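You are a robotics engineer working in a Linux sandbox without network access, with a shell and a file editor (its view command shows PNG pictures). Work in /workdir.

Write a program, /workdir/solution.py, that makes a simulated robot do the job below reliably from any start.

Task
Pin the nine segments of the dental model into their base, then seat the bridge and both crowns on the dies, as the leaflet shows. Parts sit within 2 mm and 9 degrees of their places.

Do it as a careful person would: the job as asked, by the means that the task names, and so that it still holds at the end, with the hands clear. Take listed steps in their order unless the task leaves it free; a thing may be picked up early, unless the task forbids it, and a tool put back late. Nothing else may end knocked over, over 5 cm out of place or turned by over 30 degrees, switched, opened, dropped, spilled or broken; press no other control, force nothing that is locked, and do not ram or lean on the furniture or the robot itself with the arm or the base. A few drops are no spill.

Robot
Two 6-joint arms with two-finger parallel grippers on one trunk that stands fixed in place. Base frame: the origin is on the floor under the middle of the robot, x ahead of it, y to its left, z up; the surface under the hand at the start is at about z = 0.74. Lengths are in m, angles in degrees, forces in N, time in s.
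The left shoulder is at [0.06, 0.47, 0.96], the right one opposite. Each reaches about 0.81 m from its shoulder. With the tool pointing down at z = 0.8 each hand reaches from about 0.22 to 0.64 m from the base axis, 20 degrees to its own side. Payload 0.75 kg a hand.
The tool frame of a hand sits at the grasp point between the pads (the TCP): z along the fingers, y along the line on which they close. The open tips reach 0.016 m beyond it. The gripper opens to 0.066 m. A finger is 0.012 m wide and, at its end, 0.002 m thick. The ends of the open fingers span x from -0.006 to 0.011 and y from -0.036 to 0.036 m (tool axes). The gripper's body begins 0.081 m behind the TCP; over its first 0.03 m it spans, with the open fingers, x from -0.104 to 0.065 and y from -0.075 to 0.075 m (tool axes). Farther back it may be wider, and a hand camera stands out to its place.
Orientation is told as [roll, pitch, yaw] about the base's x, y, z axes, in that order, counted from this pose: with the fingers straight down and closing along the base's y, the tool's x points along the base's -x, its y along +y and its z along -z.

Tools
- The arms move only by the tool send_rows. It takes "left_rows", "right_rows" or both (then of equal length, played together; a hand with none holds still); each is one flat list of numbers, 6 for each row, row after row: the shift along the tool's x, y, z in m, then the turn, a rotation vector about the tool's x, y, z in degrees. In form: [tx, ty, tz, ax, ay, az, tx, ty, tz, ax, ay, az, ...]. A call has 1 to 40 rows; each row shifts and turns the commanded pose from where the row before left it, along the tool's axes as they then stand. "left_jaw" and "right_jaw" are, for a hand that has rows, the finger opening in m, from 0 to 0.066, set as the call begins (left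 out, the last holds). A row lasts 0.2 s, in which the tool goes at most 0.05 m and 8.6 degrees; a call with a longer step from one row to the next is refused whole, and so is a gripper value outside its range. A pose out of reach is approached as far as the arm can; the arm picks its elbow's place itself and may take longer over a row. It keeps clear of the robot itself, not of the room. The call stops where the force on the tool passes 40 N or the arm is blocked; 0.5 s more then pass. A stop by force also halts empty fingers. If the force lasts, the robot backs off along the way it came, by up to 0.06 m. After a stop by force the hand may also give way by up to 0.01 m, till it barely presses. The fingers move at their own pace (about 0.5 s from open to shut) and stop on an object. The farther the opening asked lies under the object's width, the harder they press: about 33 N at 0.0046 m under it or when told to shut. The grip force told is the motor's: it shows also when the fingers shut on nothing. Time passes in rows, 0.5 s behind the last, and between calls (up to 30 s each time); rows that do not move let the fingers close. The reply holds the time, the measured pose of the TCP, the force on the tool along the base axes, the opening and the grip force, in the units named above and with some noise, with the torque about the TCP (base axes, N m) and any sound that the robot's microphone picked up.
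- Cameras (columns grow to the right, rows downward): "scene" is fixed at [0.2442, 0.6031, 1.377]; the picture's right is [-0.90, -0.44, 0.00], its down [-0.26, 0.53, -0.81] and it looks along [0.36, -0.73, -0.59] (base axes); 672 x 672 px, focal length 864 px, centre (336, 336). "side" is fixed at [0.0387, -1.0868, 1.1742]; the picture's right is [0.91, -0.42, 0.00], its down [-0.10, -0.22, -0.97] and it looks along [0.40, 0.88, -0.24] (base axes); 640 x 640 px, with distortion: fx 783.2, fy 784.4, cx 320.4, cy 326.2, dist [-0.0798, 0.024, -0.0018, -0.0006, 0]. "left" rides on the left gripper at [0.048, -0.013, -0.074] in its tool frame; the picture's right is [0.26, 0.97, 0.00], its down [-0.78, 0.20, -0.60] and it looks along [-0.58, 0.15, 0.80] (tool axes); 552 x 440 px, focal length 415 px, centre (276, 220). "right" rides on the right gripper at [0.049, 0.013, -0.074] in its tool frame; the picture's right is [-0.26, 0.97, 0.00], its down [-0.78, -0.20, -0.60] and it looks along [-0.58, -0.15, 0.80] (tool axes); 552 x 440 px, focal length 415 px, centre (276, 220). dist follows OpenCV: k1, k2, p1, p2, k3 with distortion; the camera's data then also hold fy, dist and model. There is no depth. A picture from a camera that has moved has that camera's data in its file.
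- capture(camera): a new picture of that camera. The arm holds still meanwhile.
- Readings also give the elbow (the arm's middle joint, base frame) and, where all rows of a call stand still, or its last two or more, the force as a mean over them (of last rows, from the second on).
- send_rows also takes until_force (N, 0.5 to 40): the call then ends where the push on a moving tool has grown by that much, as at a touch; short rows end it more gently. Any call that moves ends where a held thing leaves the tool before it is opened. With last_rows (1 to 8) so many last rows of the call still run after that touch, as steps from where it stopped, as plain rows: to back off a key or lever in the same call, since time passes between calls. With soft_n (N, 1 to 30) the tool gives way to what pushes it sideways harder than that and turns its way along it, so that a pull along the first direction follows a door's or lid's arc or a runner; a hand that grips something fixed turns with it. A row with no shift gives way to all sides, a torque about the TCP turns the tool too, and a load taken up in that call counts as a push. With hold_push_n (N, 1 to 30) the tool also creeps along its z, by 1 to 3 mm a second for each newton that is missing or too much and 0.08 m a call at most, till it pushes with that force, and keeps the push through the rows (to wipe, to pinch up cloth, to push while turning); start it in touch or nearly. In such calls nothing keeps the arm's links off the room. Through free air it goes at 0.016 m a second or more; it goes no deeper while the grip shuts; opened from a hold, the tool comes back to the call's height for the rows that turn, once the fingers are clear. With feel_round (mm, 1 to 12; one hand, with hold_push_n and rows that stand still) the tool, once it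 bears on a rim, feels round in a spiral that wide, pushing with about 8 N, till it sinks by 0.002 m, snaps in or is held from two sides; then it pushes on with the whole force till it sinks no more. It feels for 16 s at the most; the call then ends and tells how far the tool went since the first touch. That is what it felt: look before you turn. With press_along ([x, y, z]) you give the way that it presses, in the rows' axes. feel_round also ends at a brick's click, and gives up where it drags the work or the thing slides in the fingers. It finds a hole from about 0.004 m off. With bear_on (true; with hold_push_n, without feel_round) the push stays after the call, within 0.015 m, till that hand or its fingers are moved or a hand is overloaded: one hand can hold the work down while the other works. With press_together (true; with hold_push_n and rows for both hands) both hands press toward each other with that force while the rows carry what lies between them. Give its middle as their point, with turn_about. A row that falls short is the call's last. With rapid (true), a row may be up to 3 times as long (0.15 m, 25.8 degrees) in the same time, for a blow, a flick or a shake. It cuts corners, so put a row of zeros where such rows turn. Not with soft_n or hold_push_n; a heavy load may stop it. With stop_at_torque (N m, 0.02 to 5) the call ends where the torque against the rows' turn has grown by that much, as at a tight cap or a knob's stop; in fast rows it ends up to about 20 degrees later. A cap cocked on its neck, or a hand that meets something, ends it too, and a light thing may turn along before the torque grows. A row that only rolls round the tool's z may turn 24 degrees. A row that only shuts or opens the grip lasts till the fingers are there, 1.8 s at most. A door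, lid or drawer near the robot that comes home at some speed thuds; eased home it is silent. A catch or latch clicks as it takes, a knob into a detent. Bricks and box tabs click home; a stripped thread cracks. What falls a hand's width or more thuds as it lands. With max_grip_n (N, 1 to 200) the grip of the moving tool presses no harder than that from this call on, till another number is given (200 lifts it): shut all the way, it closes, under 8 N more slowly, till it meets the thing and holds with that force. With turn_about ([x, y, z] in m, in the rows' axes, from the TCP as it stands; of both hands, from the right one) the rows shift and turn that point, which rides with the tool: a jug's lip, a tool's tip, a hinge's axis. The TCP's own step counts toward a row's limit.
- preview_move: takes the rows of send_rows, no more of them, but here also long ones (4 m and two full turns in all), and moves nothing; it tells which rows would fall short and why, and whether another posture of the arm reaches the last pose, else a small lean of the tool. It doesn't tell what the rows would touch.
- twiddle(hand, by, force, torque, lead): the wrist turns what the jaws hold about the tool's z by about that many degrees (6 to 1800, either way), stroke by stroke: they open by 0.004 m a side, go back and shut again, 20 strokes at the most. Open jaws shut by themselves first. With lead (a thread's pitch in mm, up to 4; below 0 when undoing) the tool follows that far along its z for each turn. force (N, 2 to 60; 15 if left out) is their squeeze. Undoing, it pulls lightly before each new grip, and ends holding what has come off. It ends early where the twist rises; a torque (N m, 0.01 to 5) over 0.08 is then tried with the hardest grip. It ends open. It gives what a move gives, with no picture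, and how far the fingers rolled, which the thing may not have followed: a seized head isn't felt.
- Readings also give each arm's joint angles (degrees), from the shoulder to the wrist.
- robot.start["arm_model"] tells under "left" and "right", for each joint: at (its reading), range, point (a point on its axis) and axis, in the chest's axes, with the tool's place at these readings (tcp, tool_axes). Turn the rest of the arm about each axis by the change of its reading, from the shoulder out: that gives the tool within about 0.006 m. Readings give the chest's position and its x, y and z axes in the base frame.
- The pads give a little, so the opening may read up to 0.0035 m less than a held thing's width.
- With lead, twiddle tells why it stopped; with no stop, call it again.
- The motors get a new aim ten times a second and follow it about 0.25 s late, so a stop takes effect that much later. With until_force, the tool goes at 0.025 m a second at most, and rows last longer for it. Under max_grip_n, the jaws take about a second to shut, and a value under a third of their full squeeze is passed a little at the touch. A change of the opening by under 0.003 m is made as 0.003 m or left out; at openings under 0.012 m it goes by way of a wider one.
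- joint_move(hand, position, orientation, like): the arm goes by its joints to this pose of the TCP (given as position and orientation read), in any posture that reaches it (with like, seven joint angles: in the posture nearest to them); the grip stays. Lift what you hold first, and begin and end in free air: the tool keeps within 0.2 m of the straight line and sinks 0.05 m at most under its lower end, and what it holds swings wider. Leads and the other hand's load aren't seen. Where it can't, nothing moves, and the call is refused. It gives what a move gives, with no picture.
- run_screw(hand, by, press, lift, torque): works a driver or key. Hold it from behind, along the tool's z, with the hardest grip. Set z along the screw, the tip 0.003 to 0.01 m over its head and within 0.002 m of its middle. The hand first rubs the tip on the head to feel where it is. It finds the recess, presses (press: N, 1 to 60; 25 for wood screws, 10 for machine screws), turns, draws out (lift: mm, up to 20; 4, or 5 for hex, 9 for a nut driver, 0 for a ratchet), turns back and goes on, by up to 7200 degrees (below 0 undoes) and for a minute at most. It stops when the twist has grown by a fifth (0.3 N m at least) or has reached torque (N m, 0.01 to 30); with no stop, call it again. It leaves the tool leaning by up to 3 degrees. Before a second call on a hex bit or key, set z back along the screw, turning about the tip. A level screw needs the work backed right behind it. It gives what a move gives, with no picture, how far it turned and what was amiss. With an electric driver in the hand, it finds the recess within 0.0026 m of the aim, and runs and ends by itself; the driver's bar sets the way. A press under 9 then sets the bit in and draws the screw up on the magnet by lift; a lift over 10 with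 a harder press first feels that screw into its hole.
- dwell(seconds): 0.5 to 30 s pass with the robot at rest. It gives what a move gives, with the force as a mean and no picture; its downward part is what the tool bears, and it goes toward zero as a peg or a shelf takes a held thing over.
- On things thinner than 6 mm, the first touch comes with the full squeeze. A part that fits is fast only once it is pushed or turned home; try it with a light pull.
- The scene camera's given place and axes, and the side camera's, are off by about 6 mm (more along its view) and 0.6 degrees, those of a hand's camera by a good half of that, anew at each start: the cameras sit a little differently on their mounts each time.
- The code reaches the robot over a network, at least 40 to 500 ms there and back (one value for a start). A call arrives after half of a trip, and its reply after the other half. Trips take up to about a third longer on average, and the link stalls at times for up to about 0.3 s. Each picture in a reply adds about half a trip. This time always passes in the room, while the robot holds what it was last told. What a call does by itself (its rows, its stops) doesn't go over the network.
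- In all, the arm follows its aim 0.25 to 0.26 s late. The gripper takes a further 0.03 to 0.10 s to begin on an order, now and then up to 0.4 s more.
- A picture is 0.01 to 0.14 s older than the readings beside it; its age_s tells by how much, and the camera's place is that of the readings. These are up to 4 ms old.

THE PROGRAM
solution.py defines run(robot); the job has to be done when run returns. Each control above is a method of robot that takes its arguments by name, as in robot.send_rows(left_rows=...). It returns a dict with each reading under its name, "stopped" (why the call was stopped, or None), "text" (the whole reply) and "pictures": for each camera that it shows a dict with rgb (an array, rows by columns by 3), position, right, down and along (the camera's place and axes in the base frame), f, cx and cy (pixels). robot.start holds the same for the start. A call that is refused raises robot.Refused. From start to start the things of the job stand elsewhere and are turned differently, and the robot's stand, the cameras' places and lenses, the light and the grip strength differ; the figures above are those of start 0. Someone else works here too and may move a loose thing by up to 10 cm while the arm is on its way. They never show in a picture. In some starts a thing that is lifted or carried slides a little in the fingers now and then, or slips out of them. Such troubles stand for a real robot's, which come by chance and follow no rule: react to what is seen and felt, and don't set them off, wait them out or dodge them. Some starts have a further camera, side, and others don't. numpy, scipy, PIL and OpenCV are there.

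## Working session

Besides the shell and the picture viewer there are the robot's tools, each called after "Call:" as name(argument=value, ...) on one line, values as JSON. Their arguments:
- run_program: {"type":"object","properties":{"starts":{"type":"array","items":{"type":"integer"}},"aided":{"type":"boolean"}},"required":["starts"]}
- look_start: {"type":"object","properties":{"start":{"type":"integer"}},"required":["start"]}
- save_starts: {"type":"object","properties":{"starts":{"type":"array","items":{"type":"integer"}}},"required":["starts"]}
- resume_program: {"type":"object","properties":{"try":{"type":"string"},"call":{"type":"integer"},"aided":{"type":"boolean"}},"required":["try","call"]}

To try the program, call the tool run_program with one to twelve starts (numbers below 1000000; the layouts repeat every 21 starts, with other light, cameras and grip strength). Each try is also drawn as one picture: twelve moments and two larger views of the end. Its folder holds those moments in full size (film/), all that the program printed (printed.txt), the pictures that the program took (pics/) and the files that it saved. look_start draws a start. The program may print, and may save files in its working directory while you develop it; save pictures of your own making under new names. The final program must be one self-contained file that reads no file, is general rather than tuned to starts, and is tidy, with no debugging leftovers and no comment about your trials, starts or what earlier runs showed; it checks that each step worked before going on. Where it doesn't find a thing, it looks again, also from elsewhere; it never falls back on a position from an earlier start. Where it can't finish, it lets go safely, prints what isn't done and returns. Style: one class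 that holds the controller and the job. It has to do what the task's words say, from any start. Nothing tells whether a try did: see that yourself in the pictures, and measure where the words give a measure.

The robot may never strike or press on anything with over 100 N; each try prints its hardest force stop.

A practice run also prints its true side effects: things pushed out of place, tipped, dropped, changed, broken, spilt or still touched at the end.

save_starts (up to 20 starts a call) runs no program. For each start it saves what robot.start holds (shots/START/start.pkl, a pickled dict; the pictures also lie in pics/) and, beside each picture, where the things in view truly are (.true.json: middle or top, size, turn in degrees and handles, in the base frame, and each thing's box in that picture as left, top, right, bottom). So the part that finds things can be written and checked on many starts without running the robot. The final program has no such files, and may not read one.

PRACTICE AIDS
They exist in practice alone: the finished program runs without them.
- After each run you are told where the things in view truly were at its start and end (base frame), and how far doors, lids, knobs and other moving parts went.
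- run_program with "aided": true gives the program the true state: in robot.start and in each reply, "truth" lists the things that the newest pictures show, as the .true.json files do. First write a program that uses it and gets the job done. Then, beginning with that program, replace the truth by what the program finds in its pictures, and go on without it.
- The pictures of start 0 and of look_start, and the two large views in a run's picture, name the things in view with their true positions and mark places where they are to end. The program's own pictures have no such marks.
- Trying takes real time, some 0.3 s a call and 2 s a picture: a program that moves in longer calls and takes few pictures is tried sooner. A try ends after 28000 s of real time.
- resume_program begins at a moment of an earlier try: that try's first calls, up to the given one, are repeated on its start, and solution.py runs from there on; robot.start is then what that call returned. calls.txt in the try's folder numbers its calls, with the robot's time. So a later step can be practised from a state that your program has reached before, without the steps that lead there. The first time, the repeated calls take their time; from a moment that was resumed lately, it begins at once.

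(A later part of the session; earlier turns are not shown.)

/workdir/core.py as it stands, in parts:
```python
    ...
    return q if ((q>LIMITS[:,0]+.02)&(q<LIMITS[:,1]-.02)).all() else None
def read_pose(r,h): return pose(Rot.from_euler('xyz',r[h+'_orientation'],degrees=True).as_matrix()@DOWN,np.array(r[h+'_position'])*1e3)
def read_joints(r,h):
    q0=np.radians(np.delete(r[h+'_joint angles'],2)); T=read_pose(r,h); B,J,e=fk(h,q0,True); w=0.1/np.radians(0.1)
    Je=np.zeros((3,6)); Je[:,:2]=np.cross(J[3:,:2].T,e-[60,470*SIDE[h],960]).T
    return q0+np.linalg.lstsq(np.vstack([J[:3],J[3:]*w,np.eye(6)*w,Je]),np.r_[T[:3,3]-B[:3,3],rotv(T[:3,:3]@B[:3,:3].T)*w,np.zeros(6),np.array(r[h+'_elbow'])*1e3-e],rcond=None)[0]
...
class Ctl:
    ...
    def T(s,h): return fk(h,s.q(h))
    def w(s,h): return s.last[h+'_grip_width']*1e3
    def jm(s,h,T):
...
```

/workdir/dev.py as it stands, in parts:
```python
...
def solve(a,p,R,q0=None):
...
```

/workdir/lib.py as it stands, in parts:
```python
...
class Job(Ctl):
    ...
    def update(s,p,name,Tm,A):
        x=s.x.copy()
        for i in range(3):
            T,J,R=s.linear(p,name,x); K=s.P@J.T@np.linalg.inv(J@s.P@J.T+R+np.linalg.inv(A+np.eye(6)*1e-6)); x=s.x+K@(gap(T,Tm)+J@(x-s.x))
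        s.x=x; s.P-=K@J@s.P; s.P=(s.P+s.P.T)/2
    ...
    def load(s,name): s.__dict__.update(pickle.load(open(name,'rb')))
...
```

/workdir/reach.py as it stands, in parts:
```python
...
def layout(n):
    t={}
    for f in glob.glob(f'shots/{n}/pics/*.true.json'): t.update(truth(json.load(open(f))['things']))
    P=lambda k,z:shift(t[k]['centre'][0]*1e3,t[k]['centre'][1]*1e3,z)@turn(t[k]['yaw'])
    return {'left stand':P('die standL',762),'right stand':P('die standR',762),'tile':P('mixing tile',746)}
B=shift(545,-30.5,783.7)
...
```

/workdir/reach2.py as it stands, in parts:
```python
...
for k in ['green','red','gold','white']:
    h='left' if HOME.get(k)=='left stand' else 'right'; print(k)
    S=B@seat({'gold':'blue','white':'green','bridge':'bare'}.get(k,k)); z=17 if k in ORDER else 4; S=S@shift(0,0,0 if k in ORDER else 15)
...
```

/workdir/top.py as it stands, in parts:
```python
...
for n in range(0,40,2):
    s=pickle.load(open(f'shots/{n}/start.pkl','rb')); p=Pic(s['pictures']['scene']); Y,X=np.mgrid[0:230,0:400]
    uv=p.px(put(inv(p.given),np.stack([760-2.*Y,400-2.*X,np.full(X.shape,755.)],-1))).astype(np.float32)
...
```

```bash
cd /workdir && python3 - <<'E'
import pickle
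for n in range(40):
    s=pickle.load(open(f'shots/{n}/start.pkl','rb'))
    print(n,[(k,round(p['f']),p['rgb'].shape[:2],p['cx'],'D' if 'dist' in p else '') for k,p in s['pictures'].items() if k in('left','right')],end=' | ') if n<6 or any('dist' in s['pictures'][k] for k in ('left','right')) else None
print(list(s), list(s['pictures']['left']))
E
cat > job.py <<'E'
"""Pins the nine segments of a dental model into their base, then seats the bridge and the crowns.

Lengths are in mm and poses are 4 x 4 matrices. One Kalman filter holds the poses of all things together with
the errors of the arms; it is fed by fitting the outlines of solid models to the hand cameras' pictures. While
one hand sets a part, the other watches it from the side.
"""
from itertools import product
from types import SimpleNamespace

import cv2
import numpy as np
from scipy.spatial import ConvexHull
from scipy.spatial.transform import Rotation

# ---------------------------------------------------------------------------------------------------- geometry

UP = np.array([0., 0., 1.])
DOWN = np.diag([-1., 1., -1.])


def pose(rotation=np.eye(3), place=(0, 0, 0)):
    matrix = np.eye(4)
    matrix[:3, :3], matrix[:3, 3] = rotation, place
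    return matrix


def rotation_of(vector):
    return cv2.Rodrigues(np.asarray(vector, float))[0]


def vector_of(rotation):
    return Rotation.from_matrix(rotation).as_rotvec()


def at(x, y, z, yaw=0.):
    """An upright pose, turned by yaw degrees."""
    return pose(rotation_of(UP * np.radians(yaw)), (x, y, z))


def raised(matrix, height):
    return at(0, 0, height) @ matrix


def inverse(matrix):
    return pose(matrix[:3, :3].T, -matrix[:3, :3].T @ matrix[:3, 3])


def put(matrix, points):
    return np.asarray(points) @ matrix[:3, :3].T + matrix[:3, 3]


def step(twist):
    """The pose that a shift and a rotation vector lead to."""
    return pose(rotation_of(twist[3:]), twist[:3])


def gap(start, end):
    """The shift and rotation vector from one pose to another, in the axes of the first."""
    between = inverse(start) @ end
    return np.r_[between[:3, 3], vector_of(between[:3, :3])]


def adjoint(matrix):
    """Carries small twists out of a frame into its parent."""
    rotation = matrix[:3, :3]
    return np.block([[rotation, np.cross(matrix[:3, 3], rotation.T).T], [np.zeros((3, 3)), rotation]])


def aimed(azimuth, tilt):
    """Tool axes with the fingers leaning from straight down toward the azimuth."""
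    return rotation_of([0, 0, np.radians(azimuth)]) @ rotation_of([0, -np.radians(tilt), 0]) @ DOWN


def unit(vectors):
    return vectors / (np.linalg.norm(vectors, axis=-1, keepdims=True) + 1e-12)


def spread(shift, turn):
    """A pose's covariance from its deviations in mm and degrees."""
    return np.diag(np.r_[np.broadcast_to(shift, 3), np.radians(np.broadcast_to(turn, 3))] ** 2)


# -------------------------------------------------------------------------------------------------------- arms

SIDE = {'left': 1, 'right': -1}
OTHER = {'left': 'right', 'right': 'left'}
UPPER_ARM, FOREARM, WRIST = np.hypot(60, 300), 300., 199.7
JOINT_RANGE = np.radians([[-170, 170], [-100, 68], [4, 175], [-170, 170], [3, 124], [-170, 170]])


def shoulder(hand):
    return np.array([60., 470. * SIDE[hand], 960.])


def forward(hand, joints):
    """The tool's pose, the joints' twists and the elbow's place."""
    turning, bending = UP * -SIDE[hand], np.array([0., 1., 0.])
    links = ((0, 0, 0), (0, 0, 0), (60, 0, 300), (0, 0, 0), (0, 0, FOREARM), (0, 0, 0))
    rotation, place, axes, places = np.eye(3), shoulder(hand), [], []
    for link, axis, angle in zip(links, (turning, bending, bending, turning, bending, turning), joints):
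        place = place + rotation @ link
        axes.append(rotation @ axis)
        places.append(place)
        rotation = rotation @ rotation_of(axis * angle)
    return pose(rotation, place + WRIST * rotation[:, 2]), np.c_[np.cross(places, axes), axes].T, places[2]


def reach_left(hand, tool):
    """How much farther the arm could stretch."""
    return UPPER_ARM + FOREARM - np.linalg.norm(put(tool, -WRIST * UP) - shoulder(hand))


def solve_arm(hand, tool):
    """The joint angles for a tool pose, elbow up; None out of reach."""
    wrist = put(tool, -WRIST * UP) - shoulder(hand)
    cosine = (wrist @ wrist - UPPER_ARM ** 2 - FOREARM ** 2) / (2 * UPPER_ARM * FOREARM)
    if abs(cosine) > 0.9995:
        return None
    bend, lean, waist = np.arccos(cosine), np.arctan2(60, 300), np.arctan2(wrist[1], wrist[0])
    upper = (np.arctan2(np.hypot(*wrist[:2]), wrist[2]) - lean
             - np.arctan2(FOREARM * np.sin(bend), UPPER_ARM + FOREARM * cosine))
    rest = (rotation_of(UP * waist) @ rotation_of([0, upper + bend + lean, 0])).T @ tool[:3, :3]
    sign = -SIDE[hand]
    joints = np.array([sign * waist, upper, bend + lean, sign * np.arctan2(rest[1, 2], rest[0, 2]),
                       np.arccos(np.clip(rest[2, 2], -1, 1)), sign * np.arctan2(rest[2, 1], -rest[2, 0])])
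    return joints if np.all((joints > JOINT_RANGE[:, 0]) & (joints < JOINT_RANGE[:, 1])) else None


def tool_from(position, orientation):
    return pose(Rotation.from_euler('xyz', orientation, degrees=True).as_matrix() @ DOWN, np.array(position) * 1e3)


def read_joints(reply, hand):
    """The joint angles that agree best with all readings of an arm."""
    joints = np.radians(np.delete(reply[hand + '_joint angles'], 2))
    read = tool_from(reply[hand + '_position'], reply[hand + '_orientation'])
    tool, twists, elbow = forward(hand, joints)
    weights = np.r_[1, 1, 1, np.full(3, np.degrees(1))]
    rows = np.vstack([weights[:, None] * adjoint(inverse(tool)) @ twists, np.degrees(np.eye(6)),
                      (adjoint(at(*-elbow)) @ twists)[:3] * [1, 1, 0, 0, 0, 0]])
    misses = np.r_[weights * gap(tool, read), np.zeros(6), np.array(reply[hand + '_elbow']) * 1e3 - elbow]
    return joints + np.linalg.lstsq(rows, misses, rcond=None)[0]


# ------------------------------------------------------------------------------------------------ solid models

# What sets a colour off from the pale bench, as weights of red, green and blue.
TINT = {'pale': (0, 0, 0), 'dark': (-1 / 3, -1 / 3, -1 / 3), 'tan': (.5, .5, -1), 'red': (1, -.7, -.3),
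        'green': (-.7, .8, -.4), 'blue': (-.6, -.5, .8), 'purple': (.3, -1, .5), 'gold': (.4, .3, -1)}


def box(xs, ys, zs):
    return np.array(list(product(xs, ys, zs)), float)


def rings(x, y, levels, oval=1., turn=0., corners=10):
    """Corners of a round body with the given (height, radius) levels."""
    angles = (np.arange(corners) + .5) * 2 * np.pi / corners
    points = [(r * np.cos(a), r * oval * np.sin(a), z) for z, r in levels for a in angles]
    return put(at(x, y, 0, -np.degrees(turn)), points)


def slab(half_outline, levels):
    """Corners of a plate that is symmetric about its x axis, with the given (height, inset) levels."""
    outline = np.vstack([half_outline, np.array(half_outline)[::-1] * [1, -1]])
    normals = unit(np.roll(outline, -1, 0) - outline)[:, ::-1] * [1, -1]
    before = np.roll(normals, 1, 0)
    outward = (normals + before) / (1 + (normals * before).sum(1))[:, None]
    return np.vstack([np.c_[outline - inset * outward, np.full(len(outline), z)] for z, inset in levels])


def model(pieces, spacing=.6):
    """A body made of convex (corners, colour) pieces, with points along all their edges."""
    solids, samples = [], []
    for index, (corners, colour) in enumerate(pieces):
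        hull = ConvexHull(corners)
        centre = corners.mean(0)
        radius = np.linalg.norm(corners - centre, axis=1).max()
        solids.append(SimpleNamespace(planes=np.unique(hull.equations.round(5), axis=0), corners=corners,
                                      centre=centre, radius=radius, tint=TINT[colour]))
        for face, side in product(range(len(hull.simplices)), range(3)):
            normal, next_normal = hull.equations[[face, hull.neighbors[face, side]], :3]
            if face < hull.neighbors[face, side] and normal @ next_normal < .9999:
                start, end = corners[np.delete(hull.simplices[face], side)]
                count = int(np.linalg.norm(end - start) / (spacing * max(1., radius / 25))) + 1
                samples += [np.r_[start + (end - start) * (i + .5) / count, (end - start) / count,
                                  normal, next_normal, index] for i in range(count)]
    points, runs, normals, next_normals, owners = np.split(np.array(samples), [3, 6, 9, 12], axis=1)
    return SimpleNamespace(solids=solids, points=points, runs=runs, normals=normals, next_normals=next_normals,
                           owners=owners[:, 0].astype(int))


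def entry(planes, origins, rays):
    """How far along each ray a convex solid begins; infinite where the ray's line misses it."""
    rates = rays @ planes[:, :3].T + 1e-9
    crossings = -(origins @ planes[:, :3].T + planes[:, 3]) / rates
    near = np.where(rates < 0, crossings, -np.inf).max(-1)
    return np.where(near < np.where(rates > 0, crossings, np.inf).min(-1), near, np.inf)


def clearance(bodies, points):
    """The least distance (or a little less) from the points to the (pose, model) bodies."""
    return min((put(inverse(place), points) @ solid.planes[:, :3].T + solid.planes[:, 3]).max(1).min()
               for place, shape in bodies for solid in shape.solids)


# A segment's x runs along the arch, its y toward the tongue, and z = 0 is its sole. Its gum is a profile swept
# through (x, y, turn) stations; teeth are (x, y, half length, half width, height, turn); a die has
# (x, y, stump radius, collar radius); the first pin is the thick one.
GUM = np.array([(-6.78, 0), (6.78, 0), (-6.78, 10.17), (6.78, 10.17), (-4.69, 14.14), (4.69, 14.14)])
TOOTH = ((0, .81), (.35, 1.01), (.66, 1.), (.95, .76), (1., .59))
SHOULDER, STUMP_TOP = 15.06, 19.8
CROSS_PINS = ((0, -3.54), (0, 3.54))
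SEGMENTS = {
    'front teeth segment': dict(
        seat=(-23.14, -2.76, -75.61), stand='left stand', slot=(-16.27, 2.81), pins=((-12.28, 3.62), (13.25, 2.42)),
        stations=((-14.8, 6.8, 1.04), (-10.67, 1.17, .61), (-5.56, -1.93, .3), (0, -3, .01), (5.44, -2.14, -.26),
                  (10.87, .37, -.55), (16.52, 4.8, -.75)),
        teeth=((-12.98, 4.48, 3.39, 2.72, 8.62, .89), (-7.59, -.57, 4.48, 2.81, 9.25, .53),
               (.46, -2.68, 4.43, 2.9, 9.16, -.02), (7.65, -.96, 3.38, 2.83, 8.55, -.41),
               (13.65, 2.64, 3.95, 3.7, 9.22, -.69))),
    'canine segment': dict(
        seat=(-17.12, 15.62, -142.87), stand='left stand', slot=(30.16, 0), pins=CROSS_PINS,
        stations=((-3.53, 0, .08), (3.53, 0, -.1)), teeth=((0, .11, 3.91, 3.73, 9.17, 0),)),
    'purple die': dict(
        seat=(-10.8, -19.38, -27.36), stand='right stand', slot=(-35.9, 0), pins=CROSS_PINS,
        stations=((-3.62, 0, .08), (3.62, 0, -.07)), die=(-.13, 0, 2., 3.6)),
    'premolar segment': dict(
        seat=(-7.09, 20.92, -156.76), stand='right stand', slot=(-71.38, 0), pins=((-3.51, -.1), (3.45, -.13)),
        stations=((-7.45, 0, .1), (0, -.37, -.02), (7.45, 0, -.13)),
        teeth=((-3.99, .08, 3.93, 4.65, 8.19, .04), (3.7, .1, 3.91, 4.59, 8.4, -.05))),
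    'bare ridge segment': dict(
        seat=(-3.8, -22.41, -19.94), stand='right stand', slot=(71.19, 0), pins=CROSS_PINS,
        stations=((-3.5, 0, .04), (3.5, 0, -.05))),
    'blue die': dict(
        seat=(5.49, 25.11, -168.21), stand='right stand', slot=(37.76, 0), pins=CROSS_PINS,
        stations=((-5.43, 0, .06), (5.43, 0, -.07)), die=(0, .16, 3.45, 5.23)),
    'red die': dict(
        seat=(5.21, -25.02, -12.48), stand='left stand', slot=(-64.4, 0), pins=CROSS_PINS,
        stations=((-5.33, 0, .06), (5.33, 0, -.06)), die=(0, .13, 3.42, 5.07)),
    'green die': dict(
        seat=(17.55, 26.8, -175.86), stand='left stand', slot=(64.41, 0), pins=CROSS_PINS,
        stations=((-6.25, 0, .06), (6.25, 0, -.06)), die=(.93, .12, 3.38, 5.07)),
    'back molar segment': dict(
        seat=(18.69, -26.8, -3.93), stand='right stand', slot=(0, 0), pins=((-3.81, .03), (3.96, .03)),
        stations=((-7.88, 0, .07), (0, -.22, 0), (7.88, 0, -.07)), teeth=((-2.45, .13, 5.49, 5.56, 7.82, 0),)),
}
CROWN = ((0, 4.6), (2.8, 5.1), (5.3, 5.05), (7.6, 3.9), (8, 3.))


def segment(name, seat, stand, slot, pins, stations, teeth=(), die=None):
    sections = [np.c_[x + GUM[:, 0] * np.sin(a), y + GUM[:, 0] * np.cos(a), GUM[:, 1]] for x, y, a in stations]
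    pieces = [(np.vstack(pair), 'tan') for pair in zip(sections, sections[1:])]
    pieces += [(rings(*pins[0], ((0, 1.25), (-7, 1.25), (-11, .3))), 'tan'),
               (rings(*pins[1], ((0, .85), (-6, .85), (-9, .25))), 'tan')]
    for x, y, length, width, height, turn in teeth:
        pieces.append((rings(x, y, [(14.14 + z * height, r * length) for z, r in TOOTH], width / length, turn), 'tan'))
    holds = [(x, y, 15.2) for x, y, *_ in teeth] or [(0, 0, 7.5)]
    if len(teeth) > 2:
        holds.append(np.mean([holds[0], holds[-1]], 0))
    if die:
        x, y, stump, collar = die
        pieces += [(rings(x, y, ((14, .8 * collar), (SHOULDER, collar)), corners=12), 'tan'),
                   (rings(x, y, ((SHOULDER, stump), (STUMP_TOP, stump - .46)), corners=16), name.split()[0])]
        holds = [(x, y, 15.8)]
    return SimpleNamespace(shape=model(pieces), support=stand, slot=at(*slot, 0), seat=at(*seat[:2], 0, seat[2]),
                           hand=stand.split()[0], holds=holds, depth=11., pins=pins)


def stump_place(die):
    return put(at(*SEGMENTS[die]['seat'][:2], 0, SEGMENTS[die]['seat'][2]), (*SEGMENTS[die]['die'][:2], SHOULDER))


def crown(die, colour, slot):
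    return SimpleNamespace(shape=model([(rings(0, 0, CROWN, corners=16), colour)]), support='tile', hand='right',
                           slot=at(slot, 0, 0), seat=at(*stump_place(die), SEGMENTS[die]['seat'][2]),
                           holds=[(0, 0, 1.8)], depth=STUMP_TOP - SHOULDER, pins=())


def bridge():
    small, big = stump_place('purple die'), stump_place('red die')
    yaw = np.degrees(np.arctan2(*(big - small)[1::-1]))
    units = ((-9.2, .72), (-1.6, .7), (7.8, 1.))
    pieces = [(rings(x, 0, [(z, r * size) for z, r in CROWN], corners=16), 'dark') for x, size in units]
    return SimpleNamespace(shape=model(pieces), support='tile', hand='right', slot=at(0, 0, 0, 90),
                           seat=at(*big, yaw) @ at(-7.8, 0, 0), holds=[(x, 0, 1.8) for x, _ in units],
                           depth=STUMP_TOP - SHOULDER, pins=())


# The parts in the leaflet's order.
PARTS = {name: segment(name, **sizes) for name, sizes in SEGMENTS.items()}
PARTS.update({'silver bridge': bridge(), 'gold crown': crown('blue die', 'gold', -45),
              'white crown': crown('green die', 'pale', 45)})

BENCH = 740.
BLOCK = ((37.6, 32), (28.5, 40.2), (13.2, 40.1), (-23.3, 29.3), (-39.1, 14))
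RIM = ((41.6, 34.2), (30.3, 44.4), (11.8, 44.2), (-26.6, 32.8), (-43, 15.3))
HOLES = [(rings(*put(part.seat, (*pin, 0))[:2], ((-.2, radius), (.03, radius)), corners=12), 'dark')
         for part in PARTS.values() for pin, radius in zip(part.pins, (1.35, 1.))]
STAND = model([(slab(((90, 22.5), (88.5, 24), (-88.5, 24), (-90, 22.5)), ((0, .5), (-.8, 0), (-22, 0))), 'dark')])
TILE = model([(slab(((65, 23), (64, 24), (-64, 24), (-65, 23)), ((0, .4), (-.6, 0), (-6, 0))), 'dark')])
BASE = model([(slab(RIM, ((-12, 1.5), (-15.2, 0), (-19, .5))), 'blue'),
              (slab(BLOCK, ((0, 0), (-12, -.3))), 'pale')] + HOLES)

# What carries the parts: its model, the height of its top, the hand that looks for it and how it may be turned.
SUPPORTS = {
    'base': SimpleNamespace(shape=BASE, top=BENCH + 43.7, hand='right', yaws=range(-12, 13, 6)),
    'left stand': SimpleNamespace(shape=STAND, top=BENCH + 22, hand='left', yaws=range(-150, -29, 6)),
    'right stand': SimpleNamespace(shape=STAND, top=BENCH + 22, hand='right', yaws=range(-150, -29, 6)),
    'tile': SimpleNamespace(shape=TILE, top=BENCH + 6, hand='right', yaws=range(-150, -29, 6)),
}
SHAPES = {name: thing.shape for name, thing in {**SUPPORTS, **PARTS}.items()}

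# The hand in tool axes; a finger's y counts from its pad. With the tool leaning, NIB is the fingers' lowest spot.
FINGER_ROOT = box((-15.2, 16.25), (3.85, 19.05), (-22,))
FINGERTIP = np.vstack([box((-1.25, 8.7), (0, 1.6), (16.55,)), FINGER_ROOT])
FINGER_BACK = np.vstack([FINGER_ROOT, box((-32, 32), (2, 42), (-81,))])
FINGERS = {sign: model([(piece * [1, sign, 1], 'dark') for piece in (FINGERTIP, FINGER_BACK)]) for sign in (1, -1)}
PALM = model([(piece, 'dark') for piece in (
    box((-107, -20), (-24, 24), (-135, -81)), box((-32, 32), (-75, 75), (-118, -81)),
    box((-35, 35), (-35, 35), (-240, -118)), box((30, 68), (-32, 32), (-100, -65)))], spacing=4)
NIB = np.array([8., 0., 16.5])


def fingers(tool, opening):
    return [(tool @ at(0, sign * opening / 2, 0), shape) for sign, shape in FINGERS.items()]


def whole_hand(tool, opening):
    return fingers(tool, opening) + [(tool, PALM)]


def cloud(bodies, every=1):
    return np.vstack([put(place, shape.points[::every]) for place, shape in bodies])


def overlap(bodies, points, margin):
    """How far the (pose, model) bodies must rise to be clear of the points and of the bench."""
    rise = -np.inf
    for place, shape in bodies:
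        local = put(inverse(place), points)
        for solid in shape.solids:
            rise = max(rise, BENCH + margin - put(place, solid.corners)[:, 2].min(),
                       -entry(solid.planes - [0, 0, 0, margin], local, place[2, :3]).min(initial=np.inf))
    return rise


def pinch(points, tool):
    """Where the pads would meet a part: (middle along y, width, skew of the line between the two in degrees)."""
    x, y, z = put(inverse(tool), points).T
    back = 16.55 - z
    between = (back > 0) & (x > -1.25 - .362 * back) & (x < 8.7 + .196 * back)
    if between.sum() < 6:
        return 0., 0., 90.
    sides = []
    for sign in (1, -1):
        out = (sign * y - .1 * back)[between]
        weights = np.exp((out - out.max()) / .2)
        sides.append(np.r_[weights @ np.c_[x, z][between] / weights.sum(), sign * out.max()])
    width = sides[0][2] - sides[1][2]
    return (sides[0][2] + sides[1][2]) / 2, width, np.degrees(np.arctan2(np.hypot(*(sides[0] - sides[1])[:2]), width))


# ---------------------------------------------------------------------------------------------------- pictures

def project(picture, points):
    """Pixels of points in the camera's axes."""
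    return points[..., :2] / np.maximum(points[..., 2:], 1.) * picture.focal + picture.centre


def rays_through(picture, pixels):
    return unit(np.c_[(pixels - picture.centre) / picture.focal, np.ones(len(pixels))])


def colours_at(image, pixels):
    pixels = pixels.astype(np.float32)
    return cv2.remap(image, pixels[..., 0], pixels[..., 1], cv2.INTER_LINEAR, borderMode=cv2.BORDER_REPLICATE)


def in_view(picture, pixels, border=4):
    return np.all((pixels > border) & (pixels < picture.size - 1 - border), axis=-1)


def cast(bodies, origin, rays):
    """For each ray the first (body, piece) that it meets, (-1, -1) for none, and that piece's tint."""
    depths, hits, tints = np.full(len(rays), np.inf), np.full((len(rays), 2), -1), np.zeros((len(rays), 3))
    for number, (place, shape) in enumerate(bodies):
        start, directions = put(inverse(place), origin), rays @ place[:3, :3]
        for index, solid in enumerate(shape.solids):
            toward = solid.centre - start
            near = np.flatnonzero(toward @ toward - np.maximum(directions @ toward, 0) ** 2 < solid.radius ** 2)
            if len(near):
                found = entry(solid.planes, start, directions[near])
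                first = (found > 0) & (found < depths[near])
                depths[near[first]], hits[near[first]], tints[near[first]] = found[first], (number, index), solid.tint
    return hits, tints


def find_edges(picture, pixels, normals, tints, reach):
    """How far along each normal the tint falls off most steeply, and by how much."""
    steps = np.arange(-reach - 2, reach + 2.1, .5)
    levels = (colours_at(picture.image, pixels[:, None] + normals[:, None] * steps[:, None]) * tints[:, None]).sum(2)
    falls = (levels[:, :-4] + levels[:, 1:-3] - levels[:, 3:-1] - levels[:, 4:]) / 2
    best = np.clip(np.argmax(falls * np.exp(-.5 * (steps[2:-2] / (reach + 1)) ** 2), 1), 1, falls.shape[1] - 2)
    before, peak, after = (falls[np.arange(len(best)), best + i] for i in (-1, 0, 1))
    return steps[best + 2] + .5 * np.clip(.5 * (before - after) / np.minimum(before - 2 * peak + after, -1e-6), -1, 1), peak


# ----------------------------------------------------------------------------------------------------- the job

FRAMES = [hand + kind for hand in SIDE for kind in ('', ' joints', ' camera')] + list(SHAPES)
SLOT = {name: slice(6 * i, 6 * i + 6) for i, name in enumerate(FRAMES)}
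SWAY = spread(1., .3)
CRUISE = BENCH + 88


class DentalJob:
    """The controller of both arms and the job that it does."""

    def __init__(self, robot):
        self.robot = robot
        self.reply = robot.start
        self.random = np.random.default_rng(0)
        self.joints = {hand: read_joints(robot.start, hand) for hand in SIDE}
        self.offsets = {hand: np.zeros(6) for hand in SIDE}
        self.parent, self.local = {}, {}
        self.covariance = np.zeros((6 * len(FRAMES),) * 2)
        self.command, self.friction, self.friction_doubt = {}, {}, {}
        self.done = []
        for hand in SIDE:
            picture = robot.start['pictures'][hand]
            left, _, right = np.linalg.svd(np.array([picture['right'], picture['down'], picture['along']]).T)
            camera = pose(left @ right, np.array(picture['position']) * 1e3)
            self.assume(hand, None, np.eye(4), SWAY)
            self.assume(hand + ' camera', hand, inverse(forward(hand, self.joints[hand])[0]) @ camera, spread(3, .2))
            self.covariance[SLOT[hand + ' joints'], SLOT[hand + ' joints']] = np.diag(np.radians([1.5, 1, 1, 3, 3, 1.5]) ** 2)
            self.friction[hand] = np.radians([[0, -1.3, -.2, 0, -.2, 0], [.25, .8, .3, .2, .2, .2]]).T
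            self.friction_doubt[hand] = np.radians(1) ** 2 * np.array([np.diag([.3, .15]) ** 2] * 6)

    # ------------------------------------------------------------------------------------ where things are

    def assume(self, name, parent, place, covariance):
        """Forgets what was known of a frame and puts it at a place in its parent."""
        self.parent[name], self.local[name] = parent, place
        self.covariance[SLOT[name]] = self.covariance[:, SLOT[name]] = 0
        self.loosen(name, covariance)

    def loosen(self, name, covariance):
        self.covariance[SLOT[name], SLOT[name]] += covariance

    def world(self, name):
        if name in SIDE:
            return forward(name, self.joints[name] + self.offsets[name])[0] @ self.local[name]
        return self.world(self.parent[name]) @ self.local[name] if self.parent[name] else self.local[name]

    def twists(self, name):
        """How each error of the estimate would move a frame."""
        twists = self.twists(self.parent[name]) if self.parent[name] else np.zeros((6, len(self.covariance)))
        twists[:, SLOT[name]] = adjoint(self.world(name))
        if name in SIDE:
            twists[:, SLOT[name + ' joints']] = forward(name, self.joints[name] + self.offsets[name])[1]
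        return twists

    def relative_twists(self, name, viewer):
        return adjoint(inverse(self.world(name))) @ (self.twists(name) - self.twists(viewer))

    def hand_over(self, name, parent):
        """From now on the part moves with another parent."""
        change = np.eye(len(self.covariance))
        change[SLOT[name]] = self.relative_twists(name, parent)
        self.covariance = change @ self.covariance @ change.T
        self.parent[name], self.local[name] = parent, inverse(self.world(parent)) @ self.world(name)

    def snapshot(self):
        return dict(self.parent), dict(self.local), dict(self.offsets), self.covariance.copy()

    def restore(self, snapshot, correction=None):
        self.parent, self.local, self.offsets, self.covariance = (kept.copy() for kept in snapshot)
        if correction is not None:
            self.local = {name: place @ step(correction[SLOT[name]]) for name, place in self.local.items()}
            self.offsets = {hand: old + correction[SLOT[hand + ' joints']] for hand, old in self.offsets.items()}

    def opening(self, hand):
        return self.reply[hand + '_grip_width'] * 1e3

    def things(self, without=()):
        """(pose, model) of all things that stand somewhere."""
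        return [(self.world(name), shape) for name, shape in SHAPES.items()
                if name in self.local and self.parent[name] not in SIDE and name not in without]

    # ---------------------------------------------------------------------------------------------- seeing

    def capture(self, hand):
        shot = self.robot.capture(camera=hand)['pictures'][hand]
        self.loosen(hand, spread(.1, .06))
        return SimpleNamespace(hand=hand, camera=hand + ' camera', image=shot['rgb'].astype(np.float32), focal=shot['f'],
                               centre=np.array([shot['cx'], shot['cy']]) - .5, size=np.array(shot['rgb'].shape[1::-1]))

    def outline(self, picture, names):
        """Points where the named things' outlines should show in the picture, and the change of colour there."""
        scene = [(name, self.world(name), shape) for name, shape in SHAPES.items() if name in self.local]
        for hand in SIDE:
            body = fingers if hand == picture.hand else whole_hand
            scene += [(hand, *piece) for piece in body(self.world(hand), self.opening(hand))]
        camera = self.world(picture.camera)
        found = []
        for number, (name, place, shape) in enumerate(scene):
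            if name in names:
                view = inverse(camera) @ place
                points, turn = put(view, shape.points), view[:3, :3].T
                facing = [(points * (normals @ turn)).sum(1) < 0 for normals in (shape.normals, shape.next_normals)]
                rim = (facing[0] != facing[1]) & (points[:, 2] > 30) & in_view(picture, project(picture, points))
                if name in SIDE:
                    rim &= shape.points[:, 2] > -20
                points, runs = points[rim], shape.runs[rim] @ turn
                across = np.cross(points, runs)
                across *= np.sign((across * ((shape.normals + shape.next_normals)[rim] @ turn)).sum(1))[:, None]
                lengths = np.linalg.norm(project(picture, points + runs) - project(picture, points), axis=1)
                found.append(np.c_[points, across, lengths, np.full(len(points), number), shape.owners[rim]])
        found = np.vstack(found)
        points, across, owners = found[:, :3], found[:, 3:6], found[:, 7:].astype(int)
        across = across / (np.linalg.norm(across[:, :2], axis=1, keepdims=True) + 1e-9)
        pixels, normals = project(picture, points), across[:, :2]
        probes = np.vstack([pixels + normals * out for out in (-2.5, -.4, 2.)])
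        hits, tints = cast([body[1:] for body in scene], camera[:3, 3], rays_through(picture, probes) @ camera[:3, :3].T)
        hits, tints = hits.reshape(3, -1, 2), tints.reshape(3, -1, 3)
        hiding = np.array([name in SIDE and name not in names for name, _, _ in scene] + [False])
        change = tints[1] - tints[2]
        keep = (hits[1] == owners).all(1) & ~hiding[hits[..., 0]].any(0) & change.any(1)
        points, across = points[keep], across[keep]
        slopes = picture.focal / points[:, 2:] * across @ camera[:3, :3].T
        return SimpleNamespace(
            names=np.array([name for name, _, _ in scene])[owners[keep, 0]], points=put(camera, points),
            pixels=pixels[keep], normals=normals[keep], weights=np.minimum(found[keep, 6] / 2, 1),
            tints=(change[keep] / np.abs(change[keep]).sum(1, keepdims=True) ** .5).astype(np.float32),
            slopes=np.c_[slopes, np.cross(put(camera, points), slopes)])

    def search(self, names, pictures):
        """A correction that brings the first named thing, with those on it, near its outline in the pictures."""
        place = self.world(names[0])
        twists = self.relative_twists(names[0], pictures[0].camera)
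        root = np.linalg.cholesky(twists @ self.covariance @ twists.T + spread(.01, .01))
        views, stiffness = [], np.zeros((6, 6))
        for picture in pictures:
            outline = self.outline(picture, names)
            if len(outline.points):
                some = self.random.choice(len(outline.points), 160, p=outline.weights / outline.weights.sum())
                to_camera, points = inverse(self.world(picture.camera)), outline.points[some]
                pixels = outline.pixels[some]
                moves = np.array([project(picture, put(to_camera, points + twist[:3] + np.cross(twist[3:], points))) - pixels
                                  for twist in (adjoint(place) @ root).T * .01]) / .01
                views.append((picture, pixels, outline.normals[some], outline.tints[some], moves.astype(np.float32)))
                stiffness += np.einsum('ink,jnk->ij', moves, moves) / 160 / len(pictures)
        widest = np.sqrt(np.linalg.eigvalsh(stiffness)[-1])
        guesses = self.random.standard_normal((int(np.clip(400 * widest, 600, 9000)), 6)) * 1.5
        guesses[0] = 0
        for radius in (7, 5, 3.5, 2.5, 2, 1.5, 1.5)[0 if widest > 8 else 2:]:
            scores = -.004 * (guesses ** 2).sum(1)
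            for picture, pixels, normals, tints, moves in views:
                image = cv2.GaussianBlur(picture.image, (0, 0), radius / 2.5)
                moved = pixels + np.tensordot(guesses, moves, 1)
                inner, outer = (colours_at(image, moved + normals * out) for out in (-radius, radius))
                contrast = np.einsum('gnc,nc->gn', inner - outer, tints) / ((inner + outer) @ np.full(3, 1 / 6, np.float32) + 25)
                scores += (np.tanh(contrast / .3).clip(-.3) * in_view(picture, moved, 0)).mean(1) / len(views)
            best = guesses[np.argsort(-scores)[:40]]
            scatter = np.linalg.cholesky(np.linalg.inv(2 * np.eye(6) + stiffness / (.4 * radius) ** 2))
            guesses = np.vstack([best, np.repeat(best, 20, 0) + self.random.standard_normal((800, 6)) @ scatter.T])
        return self.covariance @ twists.T @ np.linalg.solve(root.T, best[0])

    def observe(self, name, *pictures, least=.5):
        """Fits a thing, and the parts on it, to the pictures. Returns the share of the outline that was found;
        with less than the least share the estimate stays as it was and 0 is returned."""
        names = [name] + [part for part in PARTS if self.parent.get(part) == name]
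        before = self.snapshot()
        correction = self.search(names if name not in SIDE else [pictures[0].camera, name], pictures) if name not in SIDE else np.zeros(len(self.covariance))
        for reach in (4, 3, 2, 2, 2) if name not in SIDE else (24, 16, 12, 8, 5, 3, 2, 2):
            self.restore(before, correction)
            information, pull = np.zeros_like(self.covariance), np.zeros(len(self.covariance))
            found = total = 0.
            for picture in pictures:
                outline = self.outline(picture, names)
                if not len(outline.points):
                    continue
                misses, falls = find_edges(picture, outline.pixels, outline.normals, outline.tints, reach)
                weights = outline.weights * (falls > 10) / (1 + (misses / (.3 * reach + .1)) ** 2) ** 2 / .5 ** 2
                picture.marks = outline, misses, falls
                found += outline.weights @ ((falls > 10) & (np.abs(misses) < 1))
                total += outline.weights.sum()
                for each in set(outline.names):
                    mine = outline.names == each
                    rows = outline.slopes[mine] @ (self.twists(each) - self.twists(picture.camera))
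                    # Blur and tint may swell or shift an outline as a whole, which tells nothing of its pose.
                    bias = np.c_[np.ones(mine.sum()), outline.normals[mine]]
                    weighted = weights[mine, None] * bias
                    weighing = weights[mine] * rows.T - rows.T @ weighted @ np.linalg.solve(
                        bias.T @ weighted + np.diag([.3, .15, .15]) ** 0 * np.diag(1 / np.array([.3, .15, .15]) ** 2), weighted.T)
                    information += weighing @ rows
                    pull += weighing @ (misses[mine] + rows @ correction)
            covariance = np.linalg.solve(np.eye(len(pull)) + self.covariance @ information, self.covariance)
            correction = covariance @ pull
        self.share = found / max(total, 1e-6), total
        if found < max(least * total, 10):
            self.restore(before)
            return 0.
        self.restore(before, correction)
        self.covariance = (covariance + covariance.T) / 2
        return found / total

    def likely_places(self, name, picture):
        """Where a support's footprint shows best in the picture, laid flat on the bench."""
        support, cell = SUPPORTS[name], 2.5
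        solid = support.shape.solids[0]
        x, y = np.meshgrid(np.arange(240, 800, cell), np.arange(-500, 500, cell), indexing='ij')
        camera = self.world(picture.camera)
        points = np.dstack([x, y, np.full(x.shape, support.top + solid.corners[:, 2].mean())])
        pixels = project(picture, put(inverse(camera), points))
        rays = unit(points.reshape(-1, 3) - camera[:3, 3])
        hits, _ = cast(fingers(self.world(picture.hand), self.opening(picture.hand)), camera[:3, 3], rays)
        seen = cv2.erode((in_view(picture, pixels) & (hits[:, 0] < 0).reshape(x.shape)).astype(np.float32), np.ones((5, 5)))
        flat = colours_at(cv2.GaussianBlur(picture.image, (0, 0), .8), pixels)
        level = flat @ np.float32(solid.tint) / (flat.mean(2) + 80)
        around = cv2.blur(level * seen, (13, 13)) / (cv2.blur(seen, (13, 13)) + 1e-3)
        level = np.tanh((level - around) / .08) * seen
        scores = []
        for yaw in support.yaws:
            kernel = np.zeros((91, 91), np.float32)
            corners = put(at(0, 0, 0, yaw), solid.corners)[:, 1::-1] / cell + 45
            cv2.fillConvexPoly(kernel, cv2.convexHull(corners.round().astype(np.int32)), 1)
            scores.append(cv2.filter2D(level.astype(np.float32), -1, kernel - cv2.blur(kernel, (9, 9))))
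        best, turned = np.max(scores, 0), np.argmax(scores, 0)
        if name != 'base':
            best[y * SIDE[support.hand] < -40] = 0
        for _ in range(5):
            spot = np.unravel_index(best.argmax(), best.shape)
            best[np.hypot(x - x[spot], y - y[spot]) < 25] = 0
            yield at(x[spot], y[spot], support.top, support.yaws[turned[spot]])

    def spot(self, name, picture):
        """Looks for a support all over the picture."""
        before, fits = self.snapshot(), []
        for place in list(self.likely_places(name, picture)):
            self.restore(before)
            if name not in self.local:
                for part_name, part in PARTS.items():
                    if part.support == name:
                        self.assume(part_name, name, part.slot, spread((.2, .2, .1), (.5, .5, 1)))
            self.assume(name, None, place, spread((25, 25, .5), (.1, .1, 5)))
            # The place was taken from this picture, so it shares the camera's error.
            twists = self.relative_twists(name, picture.camera)
            sight = unit(put(inverse(place), self.world(picture.camera)[:3, 3]))
            rows = np.vstack([np.cross(sight, np.eye(3)) @ twists[:3], twists[5] * 100])
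            gain = self.covariance @ rows.T @ np.linalg.inv(rows @ self.covariance @ rows.T + 5 ** 2 * np.eye(4))
            self.covariance -= gain @ rows @ self.covariance
            share = self.observe(name, picture, least=.6)
            fits.append((share, self.snapshot()))
            if share > .8:
                break
        share, state = max(fits, key=lambda fit: fit[0])
        self.restore(state if share else before)
        return share > 0

    # ---------------------------------------------------------------------------------------------- moving

    def note(self, reply):
        """Takes in new readings. The tool's error that the joint offsets don't explain fades as the arm moves."""
        self.reply = reply
        for hand in SIDE:
            joints = read_joints(reply, hand)
            keep = np.exp(-max(np.abs(joints - self.joints[hand]).sum() - .006, 0) / 3)
            self.joints[hand] = joints
            self.local[hand] = step(keep * gap(np.eye(4), self.local[hand]))
            self.covariance[SLOT[hand]] *= keep
            self.covariance[:, SLOT[hand]] *= keep
            self.loosen(hand, (1 - keep ** 2) * SWAY)

    def joints_for(self, hand, tool):
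        """The readings at which the tool truly has this pose."""
        joints = solve_arm(hand, tool @ inverse(self.local[hand]))
        if joints is None:
            raise RuntimeError(f'a pose is out of the {hand} arm\'s reach')
        return joints - self.offsets[hand]

    def lead(self, hand, goal, start):
        """The command that drags the joints from start to goal against their weight and friction, and their ways."""
        ways = np.sign(goal - start) * (np.abs(goal - start) > np.radians([.03, .03, .05, .08, .08, .1]))
        command = goal + self.friction[hand][:, 0] + ways * self.friction[hand][:, 1]
        command[2] = max(command[2], np.radians(14))
        return command, ways

    def learn_friction(self, hand, start, ways, noise):
        """Notes how far each joint stayed behind its command."""
        moves = self.joints[hand] - start
        trails = solve_arm(hand, self.command[hand]) - self.joints[hand]
        for joint, (estimate, doubt) in enumerate(zip(self.friction[hand], self.friction_doubt[hand])):
            doubt[0, 0] += (.01 * np.abs(moves[1:5]).max()) ** 2 + np.radians(.015) ** 2
            way = ways[joint]
            if way * moves[joint] > np.radians(.1) or way * (trails[joint] - estimate[0]) > estimate[1]:
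                row = np.array([1, way])
                gain = doubt @ row / (row @ doubt @ row + np.radians(noise * (.5, .8, 1.3, 1.8, 1.8, 1.4)[joint]) ** 2)
                estimate += gain * (trails[joint] - row @ estimate)
                doubt -= np.outer(gain, row @ doubt)

    def command_joints(self, hand, joints):
        tool = forward(hand, joints)[0]
        position = (tool[:3, 3] / 1e3).round(4).tolist()
        orientation = Rotation.from_matrix(tool[:3, :3] @ DOWN).as_euler('xyz', degrees=True).round(1).tolist()
        self.note(self.robot.joint_move(hand=hand, position=position, orientation=orientation,
                                        like=np.insert(np.degrees(joints), 2, 0).tolist()))
        self.command[hand] = tool_from(position, orientation)

    def move(self, hand, tool):
        """A short move by the joints, which ends more exactly than rows do."""
        start = self.joints[hand]
        command, ways = self.lead(hand, self.joints_for(hand, tool), start)
        self.command_joints(hand, command)
        self.learn_friction(hand, start, ways, .1)

    def stroke(self, hand, tool, back):
        """Comes to a pose from a pose nearby, so that every joint slides into its place."""
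        goal = self.joints_for(hand, tool)
        away = self.joints_for(hand, back) - goal
        least = np.radians([.25, .4, .4, .4, .4, .4])
        away = np.where(np.abs(away) > least, away, np.where(away > -least / 3, least, -least))
        self.command_joints(hand, self.lead(hand, goal + away, self.joints[hand])[0])
        self.move(hand, tool)

    def advance(self, hand, shift):
        """Goes on from where the last move ended, with the joints still leaning on their friction."""
        tool = self.world(hand)
        change = self.joints_for(hand, at(*shift) @ tool) - self.joints_for(hand, tool)
        self.command_joints(hand, solve_arm(hand, self.command[hand]) + change)

    def send(self, hand, rows, opening=None, **options):
        if opening is not None:
            options[hand + '_jaw'] = opening / 1e3
        for first in range(0, len(rows), 40):
            self.note(self.robot.send_rows(**{hand + '_rows': np.ravel(rows[first:first + 40]).tolist()}, **options))
            if self.reply['stopped']:
                print('STOPPED', self.reply['stopped'])
                self.command_joints(hand, self.lead(hand, self.joints[hand], self.joints[hand])[0])
                return False
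        return True

    def set_jaws(self, hand, opening, rows=3, **options):
        return self.send(hand, np.zeros((rows, 6)), opening, **options)

    def glide(self, hand, *tools, pace=35., opening=None):
        """Goes through the poses in rows, the wrist in straight lines."""
        rows, start = [], self.joints[hand]
        for tool in tools:
            goal = self.joints_for(hand, tool)
            command, ways = self.lead(hand, goal, start)
            first, last = (place @ at(0, 0, -WRIST) for place in (self.command[hand], forward(hand, command)[0]))
            twist = gap(first, last)
            distance = np.linalg.norm(gap(self.command[hand], last @ at(0, 0, WRIST))[:3])
            count = int(max(distance / pace, np.degrees(np.linalg.norm(twist[3:])) / 7)) + 1
            for i in range(count):
                row = gap(self.command[hand], first @ step(twist * (i + 1) / count) @ at(0, 0, WRIST))
                shift, turn = row[:3].round(1), np.degrees(row[3:]).round(2)
                self.command[hand] = self.command[hand] @ step(np.r_[shift, np.radians(turn)])
                rows.append(np.r_[shift / 1e3, turn])
            rows.append(np.zeros(6))
            before, start = start, goal
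        if self.send(hand, rows, opening):
            self.learn_friction(hand, before, ways, .2)

    def travel(self, hand, tool, opening=None):
        """Goes to a pose over the top of everything on the bench."""
        def high(place):
            return raised(place, max(0., CRUISE + self.hanging(hand) - put(place, NIB)[2]))
        start = self.world(hand)
        stops = [high(start)] * int(high(start)[2, 3] > start[2, 3] + 8) + [high(tool)] * int(high(tool)[2, 3] > tool[2, 3] + 8)
        self.glide(hand, *stops, tool, opening=opening)

    def hanging(self, hand):
        """How far a held part reaches below the fingers."""
        held = [(self.world(name), SHAPES[name]) for name in PARTS if self.parent.get(name) == hand]
        return put(self.world(hand), NIB)[2] - cloud(held)[:, 2].min() - 6 if held else 0.

    # -------------------------------------------------------------------------------------------- planning

    def looking_at(self, hand, target, azimuth, tilt, distance, low=8.):
        """The tool pose that shows the target a little beyond the middle of the picture, clear of the fingers."""
        rotation, low = aimed(azimuth, tilt), np.radians(low)
        return pose(rotation, target - rotation @ put(self.local[hand + ' camera'], distance * np.array([0, -np.sin(low), np.cos(low)])))

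    def strain(self, hand, tools):
        """A cost that rises toward the ends of the arm's reach and the wrist's straight posture."""
        cost = 0.
        for tool in tools:
            joints = solve_arm(hand, tool) if reach_left(hand, tool) > 3 else None
            if joints is None or joints[2] - self.offsets[hand][2] < np.radians(18):
                return np.inf
            cost = max(cost, 60 / reach_left(hand, tool) + max(0., 25 - np.degrees(joints[4])) / 4)
        return cost

    def plan_grip(self, name):
        """The best way to hold a part for both taking and setting it."""
        part, hand = PARTS[name], PARTS[name].hand
        source, seat = self.world(name), self.world('base') @ part.seat
        options = []
        for azimuth, tilt in product(range(0, 360, 5), range(25, 61, 5)):
            rotation = aimed(azimuth, tilt)
            for hold in part.holds:
                grip = pose(rotation, hold - rotation @ NIB)
                if min(reach_left(hand, place @ grip) for place in (source, seat)) < 3:
                    break
                cost = self.strain(hand, [raised(place @ grip, z) for place in (source, seat) for z in (0, 55)])
                options.append((cost + abs(tilt - 32) / 12 + np.hypot(*hold[:2]) / 10, grip))
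        points = cloud(self.things(without=[name]), 2)
        best = SimpleNamespace(cost=np.inf)
        for cost, grip in sorted(options, key=lambda option: option[0]):
            if cost >= best.cost:
                break
            middle, width, skew = pinch(part.shape.points, grip)
            cost += max(skew, pinch(part.shape.points, raised(grip, -.7))[2], 8) / 4
            if cost >= best.cost or width < 2:
                continue
            grip = grip @ at(0, middle, 0)
            wide, loose = width + 15, max(width + 4, 12)
            near = points[np.linalg.norm(points - seat[:3, 3], axis=1) < 50]
            release = max(overlap(fingers(seat @ grip, opening), near, .4) for opening in (width, (width + loose) / 2, loose))
            cost += max(release - 1, 0) * 6 / part.depth
            if (cost < best.cost and overlap(fingers(source @ grip, wide), points, .5) < 0
                    and all(overlap([(place @ grip, PALM)], points, 6) < 0 for place in (source, seat))):
                best = SimpleNamespace(cost=cost, grip=grip, width=width, wide=wide, loose=loose, release=max(release, 0.), skew=skew)
        if best.cost == np.inf:
            raise RuntimeError(f'there is no way to hold the {name}')
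        return best

    def plan_watch(self, name, tool):
        """A pose for the free hand from which it sees the part go into its seat."""
        part, hand = PARTS[name], OTHER[PARTS[name].hand]
        seat = self.world('base') @ part.seat
        target = put(seat, (0, 0, 8))
        worker = [body for z in (0, 45) for body in whole_hand(raised(tool, z), 20)]
        worker_points, points = cloud(worker, 6), cloud(self.things(), 6)
        first_sight = unit(put(tool @ self.local[part.hand + ' camera'], (0, 0, 0)) - target)
        marks = put(raised(seat, part.depth / 2), part.shape.points[part.shape.points[:, 2] >= 0][::25])
        screens = self.things() + whole_hand(raised(tool, part.depth / 2), 8) + [(raised(seat, part.depth / 2), part.shape)]
        options = []
        for azimuth, tilt, distance in product(range(20, 111, 15), (5, 18, 30), (190, 230, 280)):
            watch = self.looking_at(hand, target, -SIDE[hand] * azimuth, tilt, distance)
            eye = put(watch @ self.local[hand + ' camera'], (0, 0, 0))
            options.append((distance / 100 + self.strain(hand, [watch]) / 4 + 4 * (unit(eye - target) @ first_sight) ** 2, watch, eye))
        best = np.inf, None
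        for cost, watch, eye in sorted(options, key=lambda option: option[0]):
            if cost >= best[0]:
                break
            body = whole_hand(watch, 66)
            if clearance(body, worker_points) > 22 and overlap(body, points, 18) < 0:
                cost += 4 * np.mean(cast(screens, eye, unit(marks - eye))[0][:, 0] != len(screens) - 1)
                best = min(best, (cost, watch), key=lambda option: option[0])
        if best[1] is None:
            raise RuntimeError(f'there is no place from which to watch the {name}')
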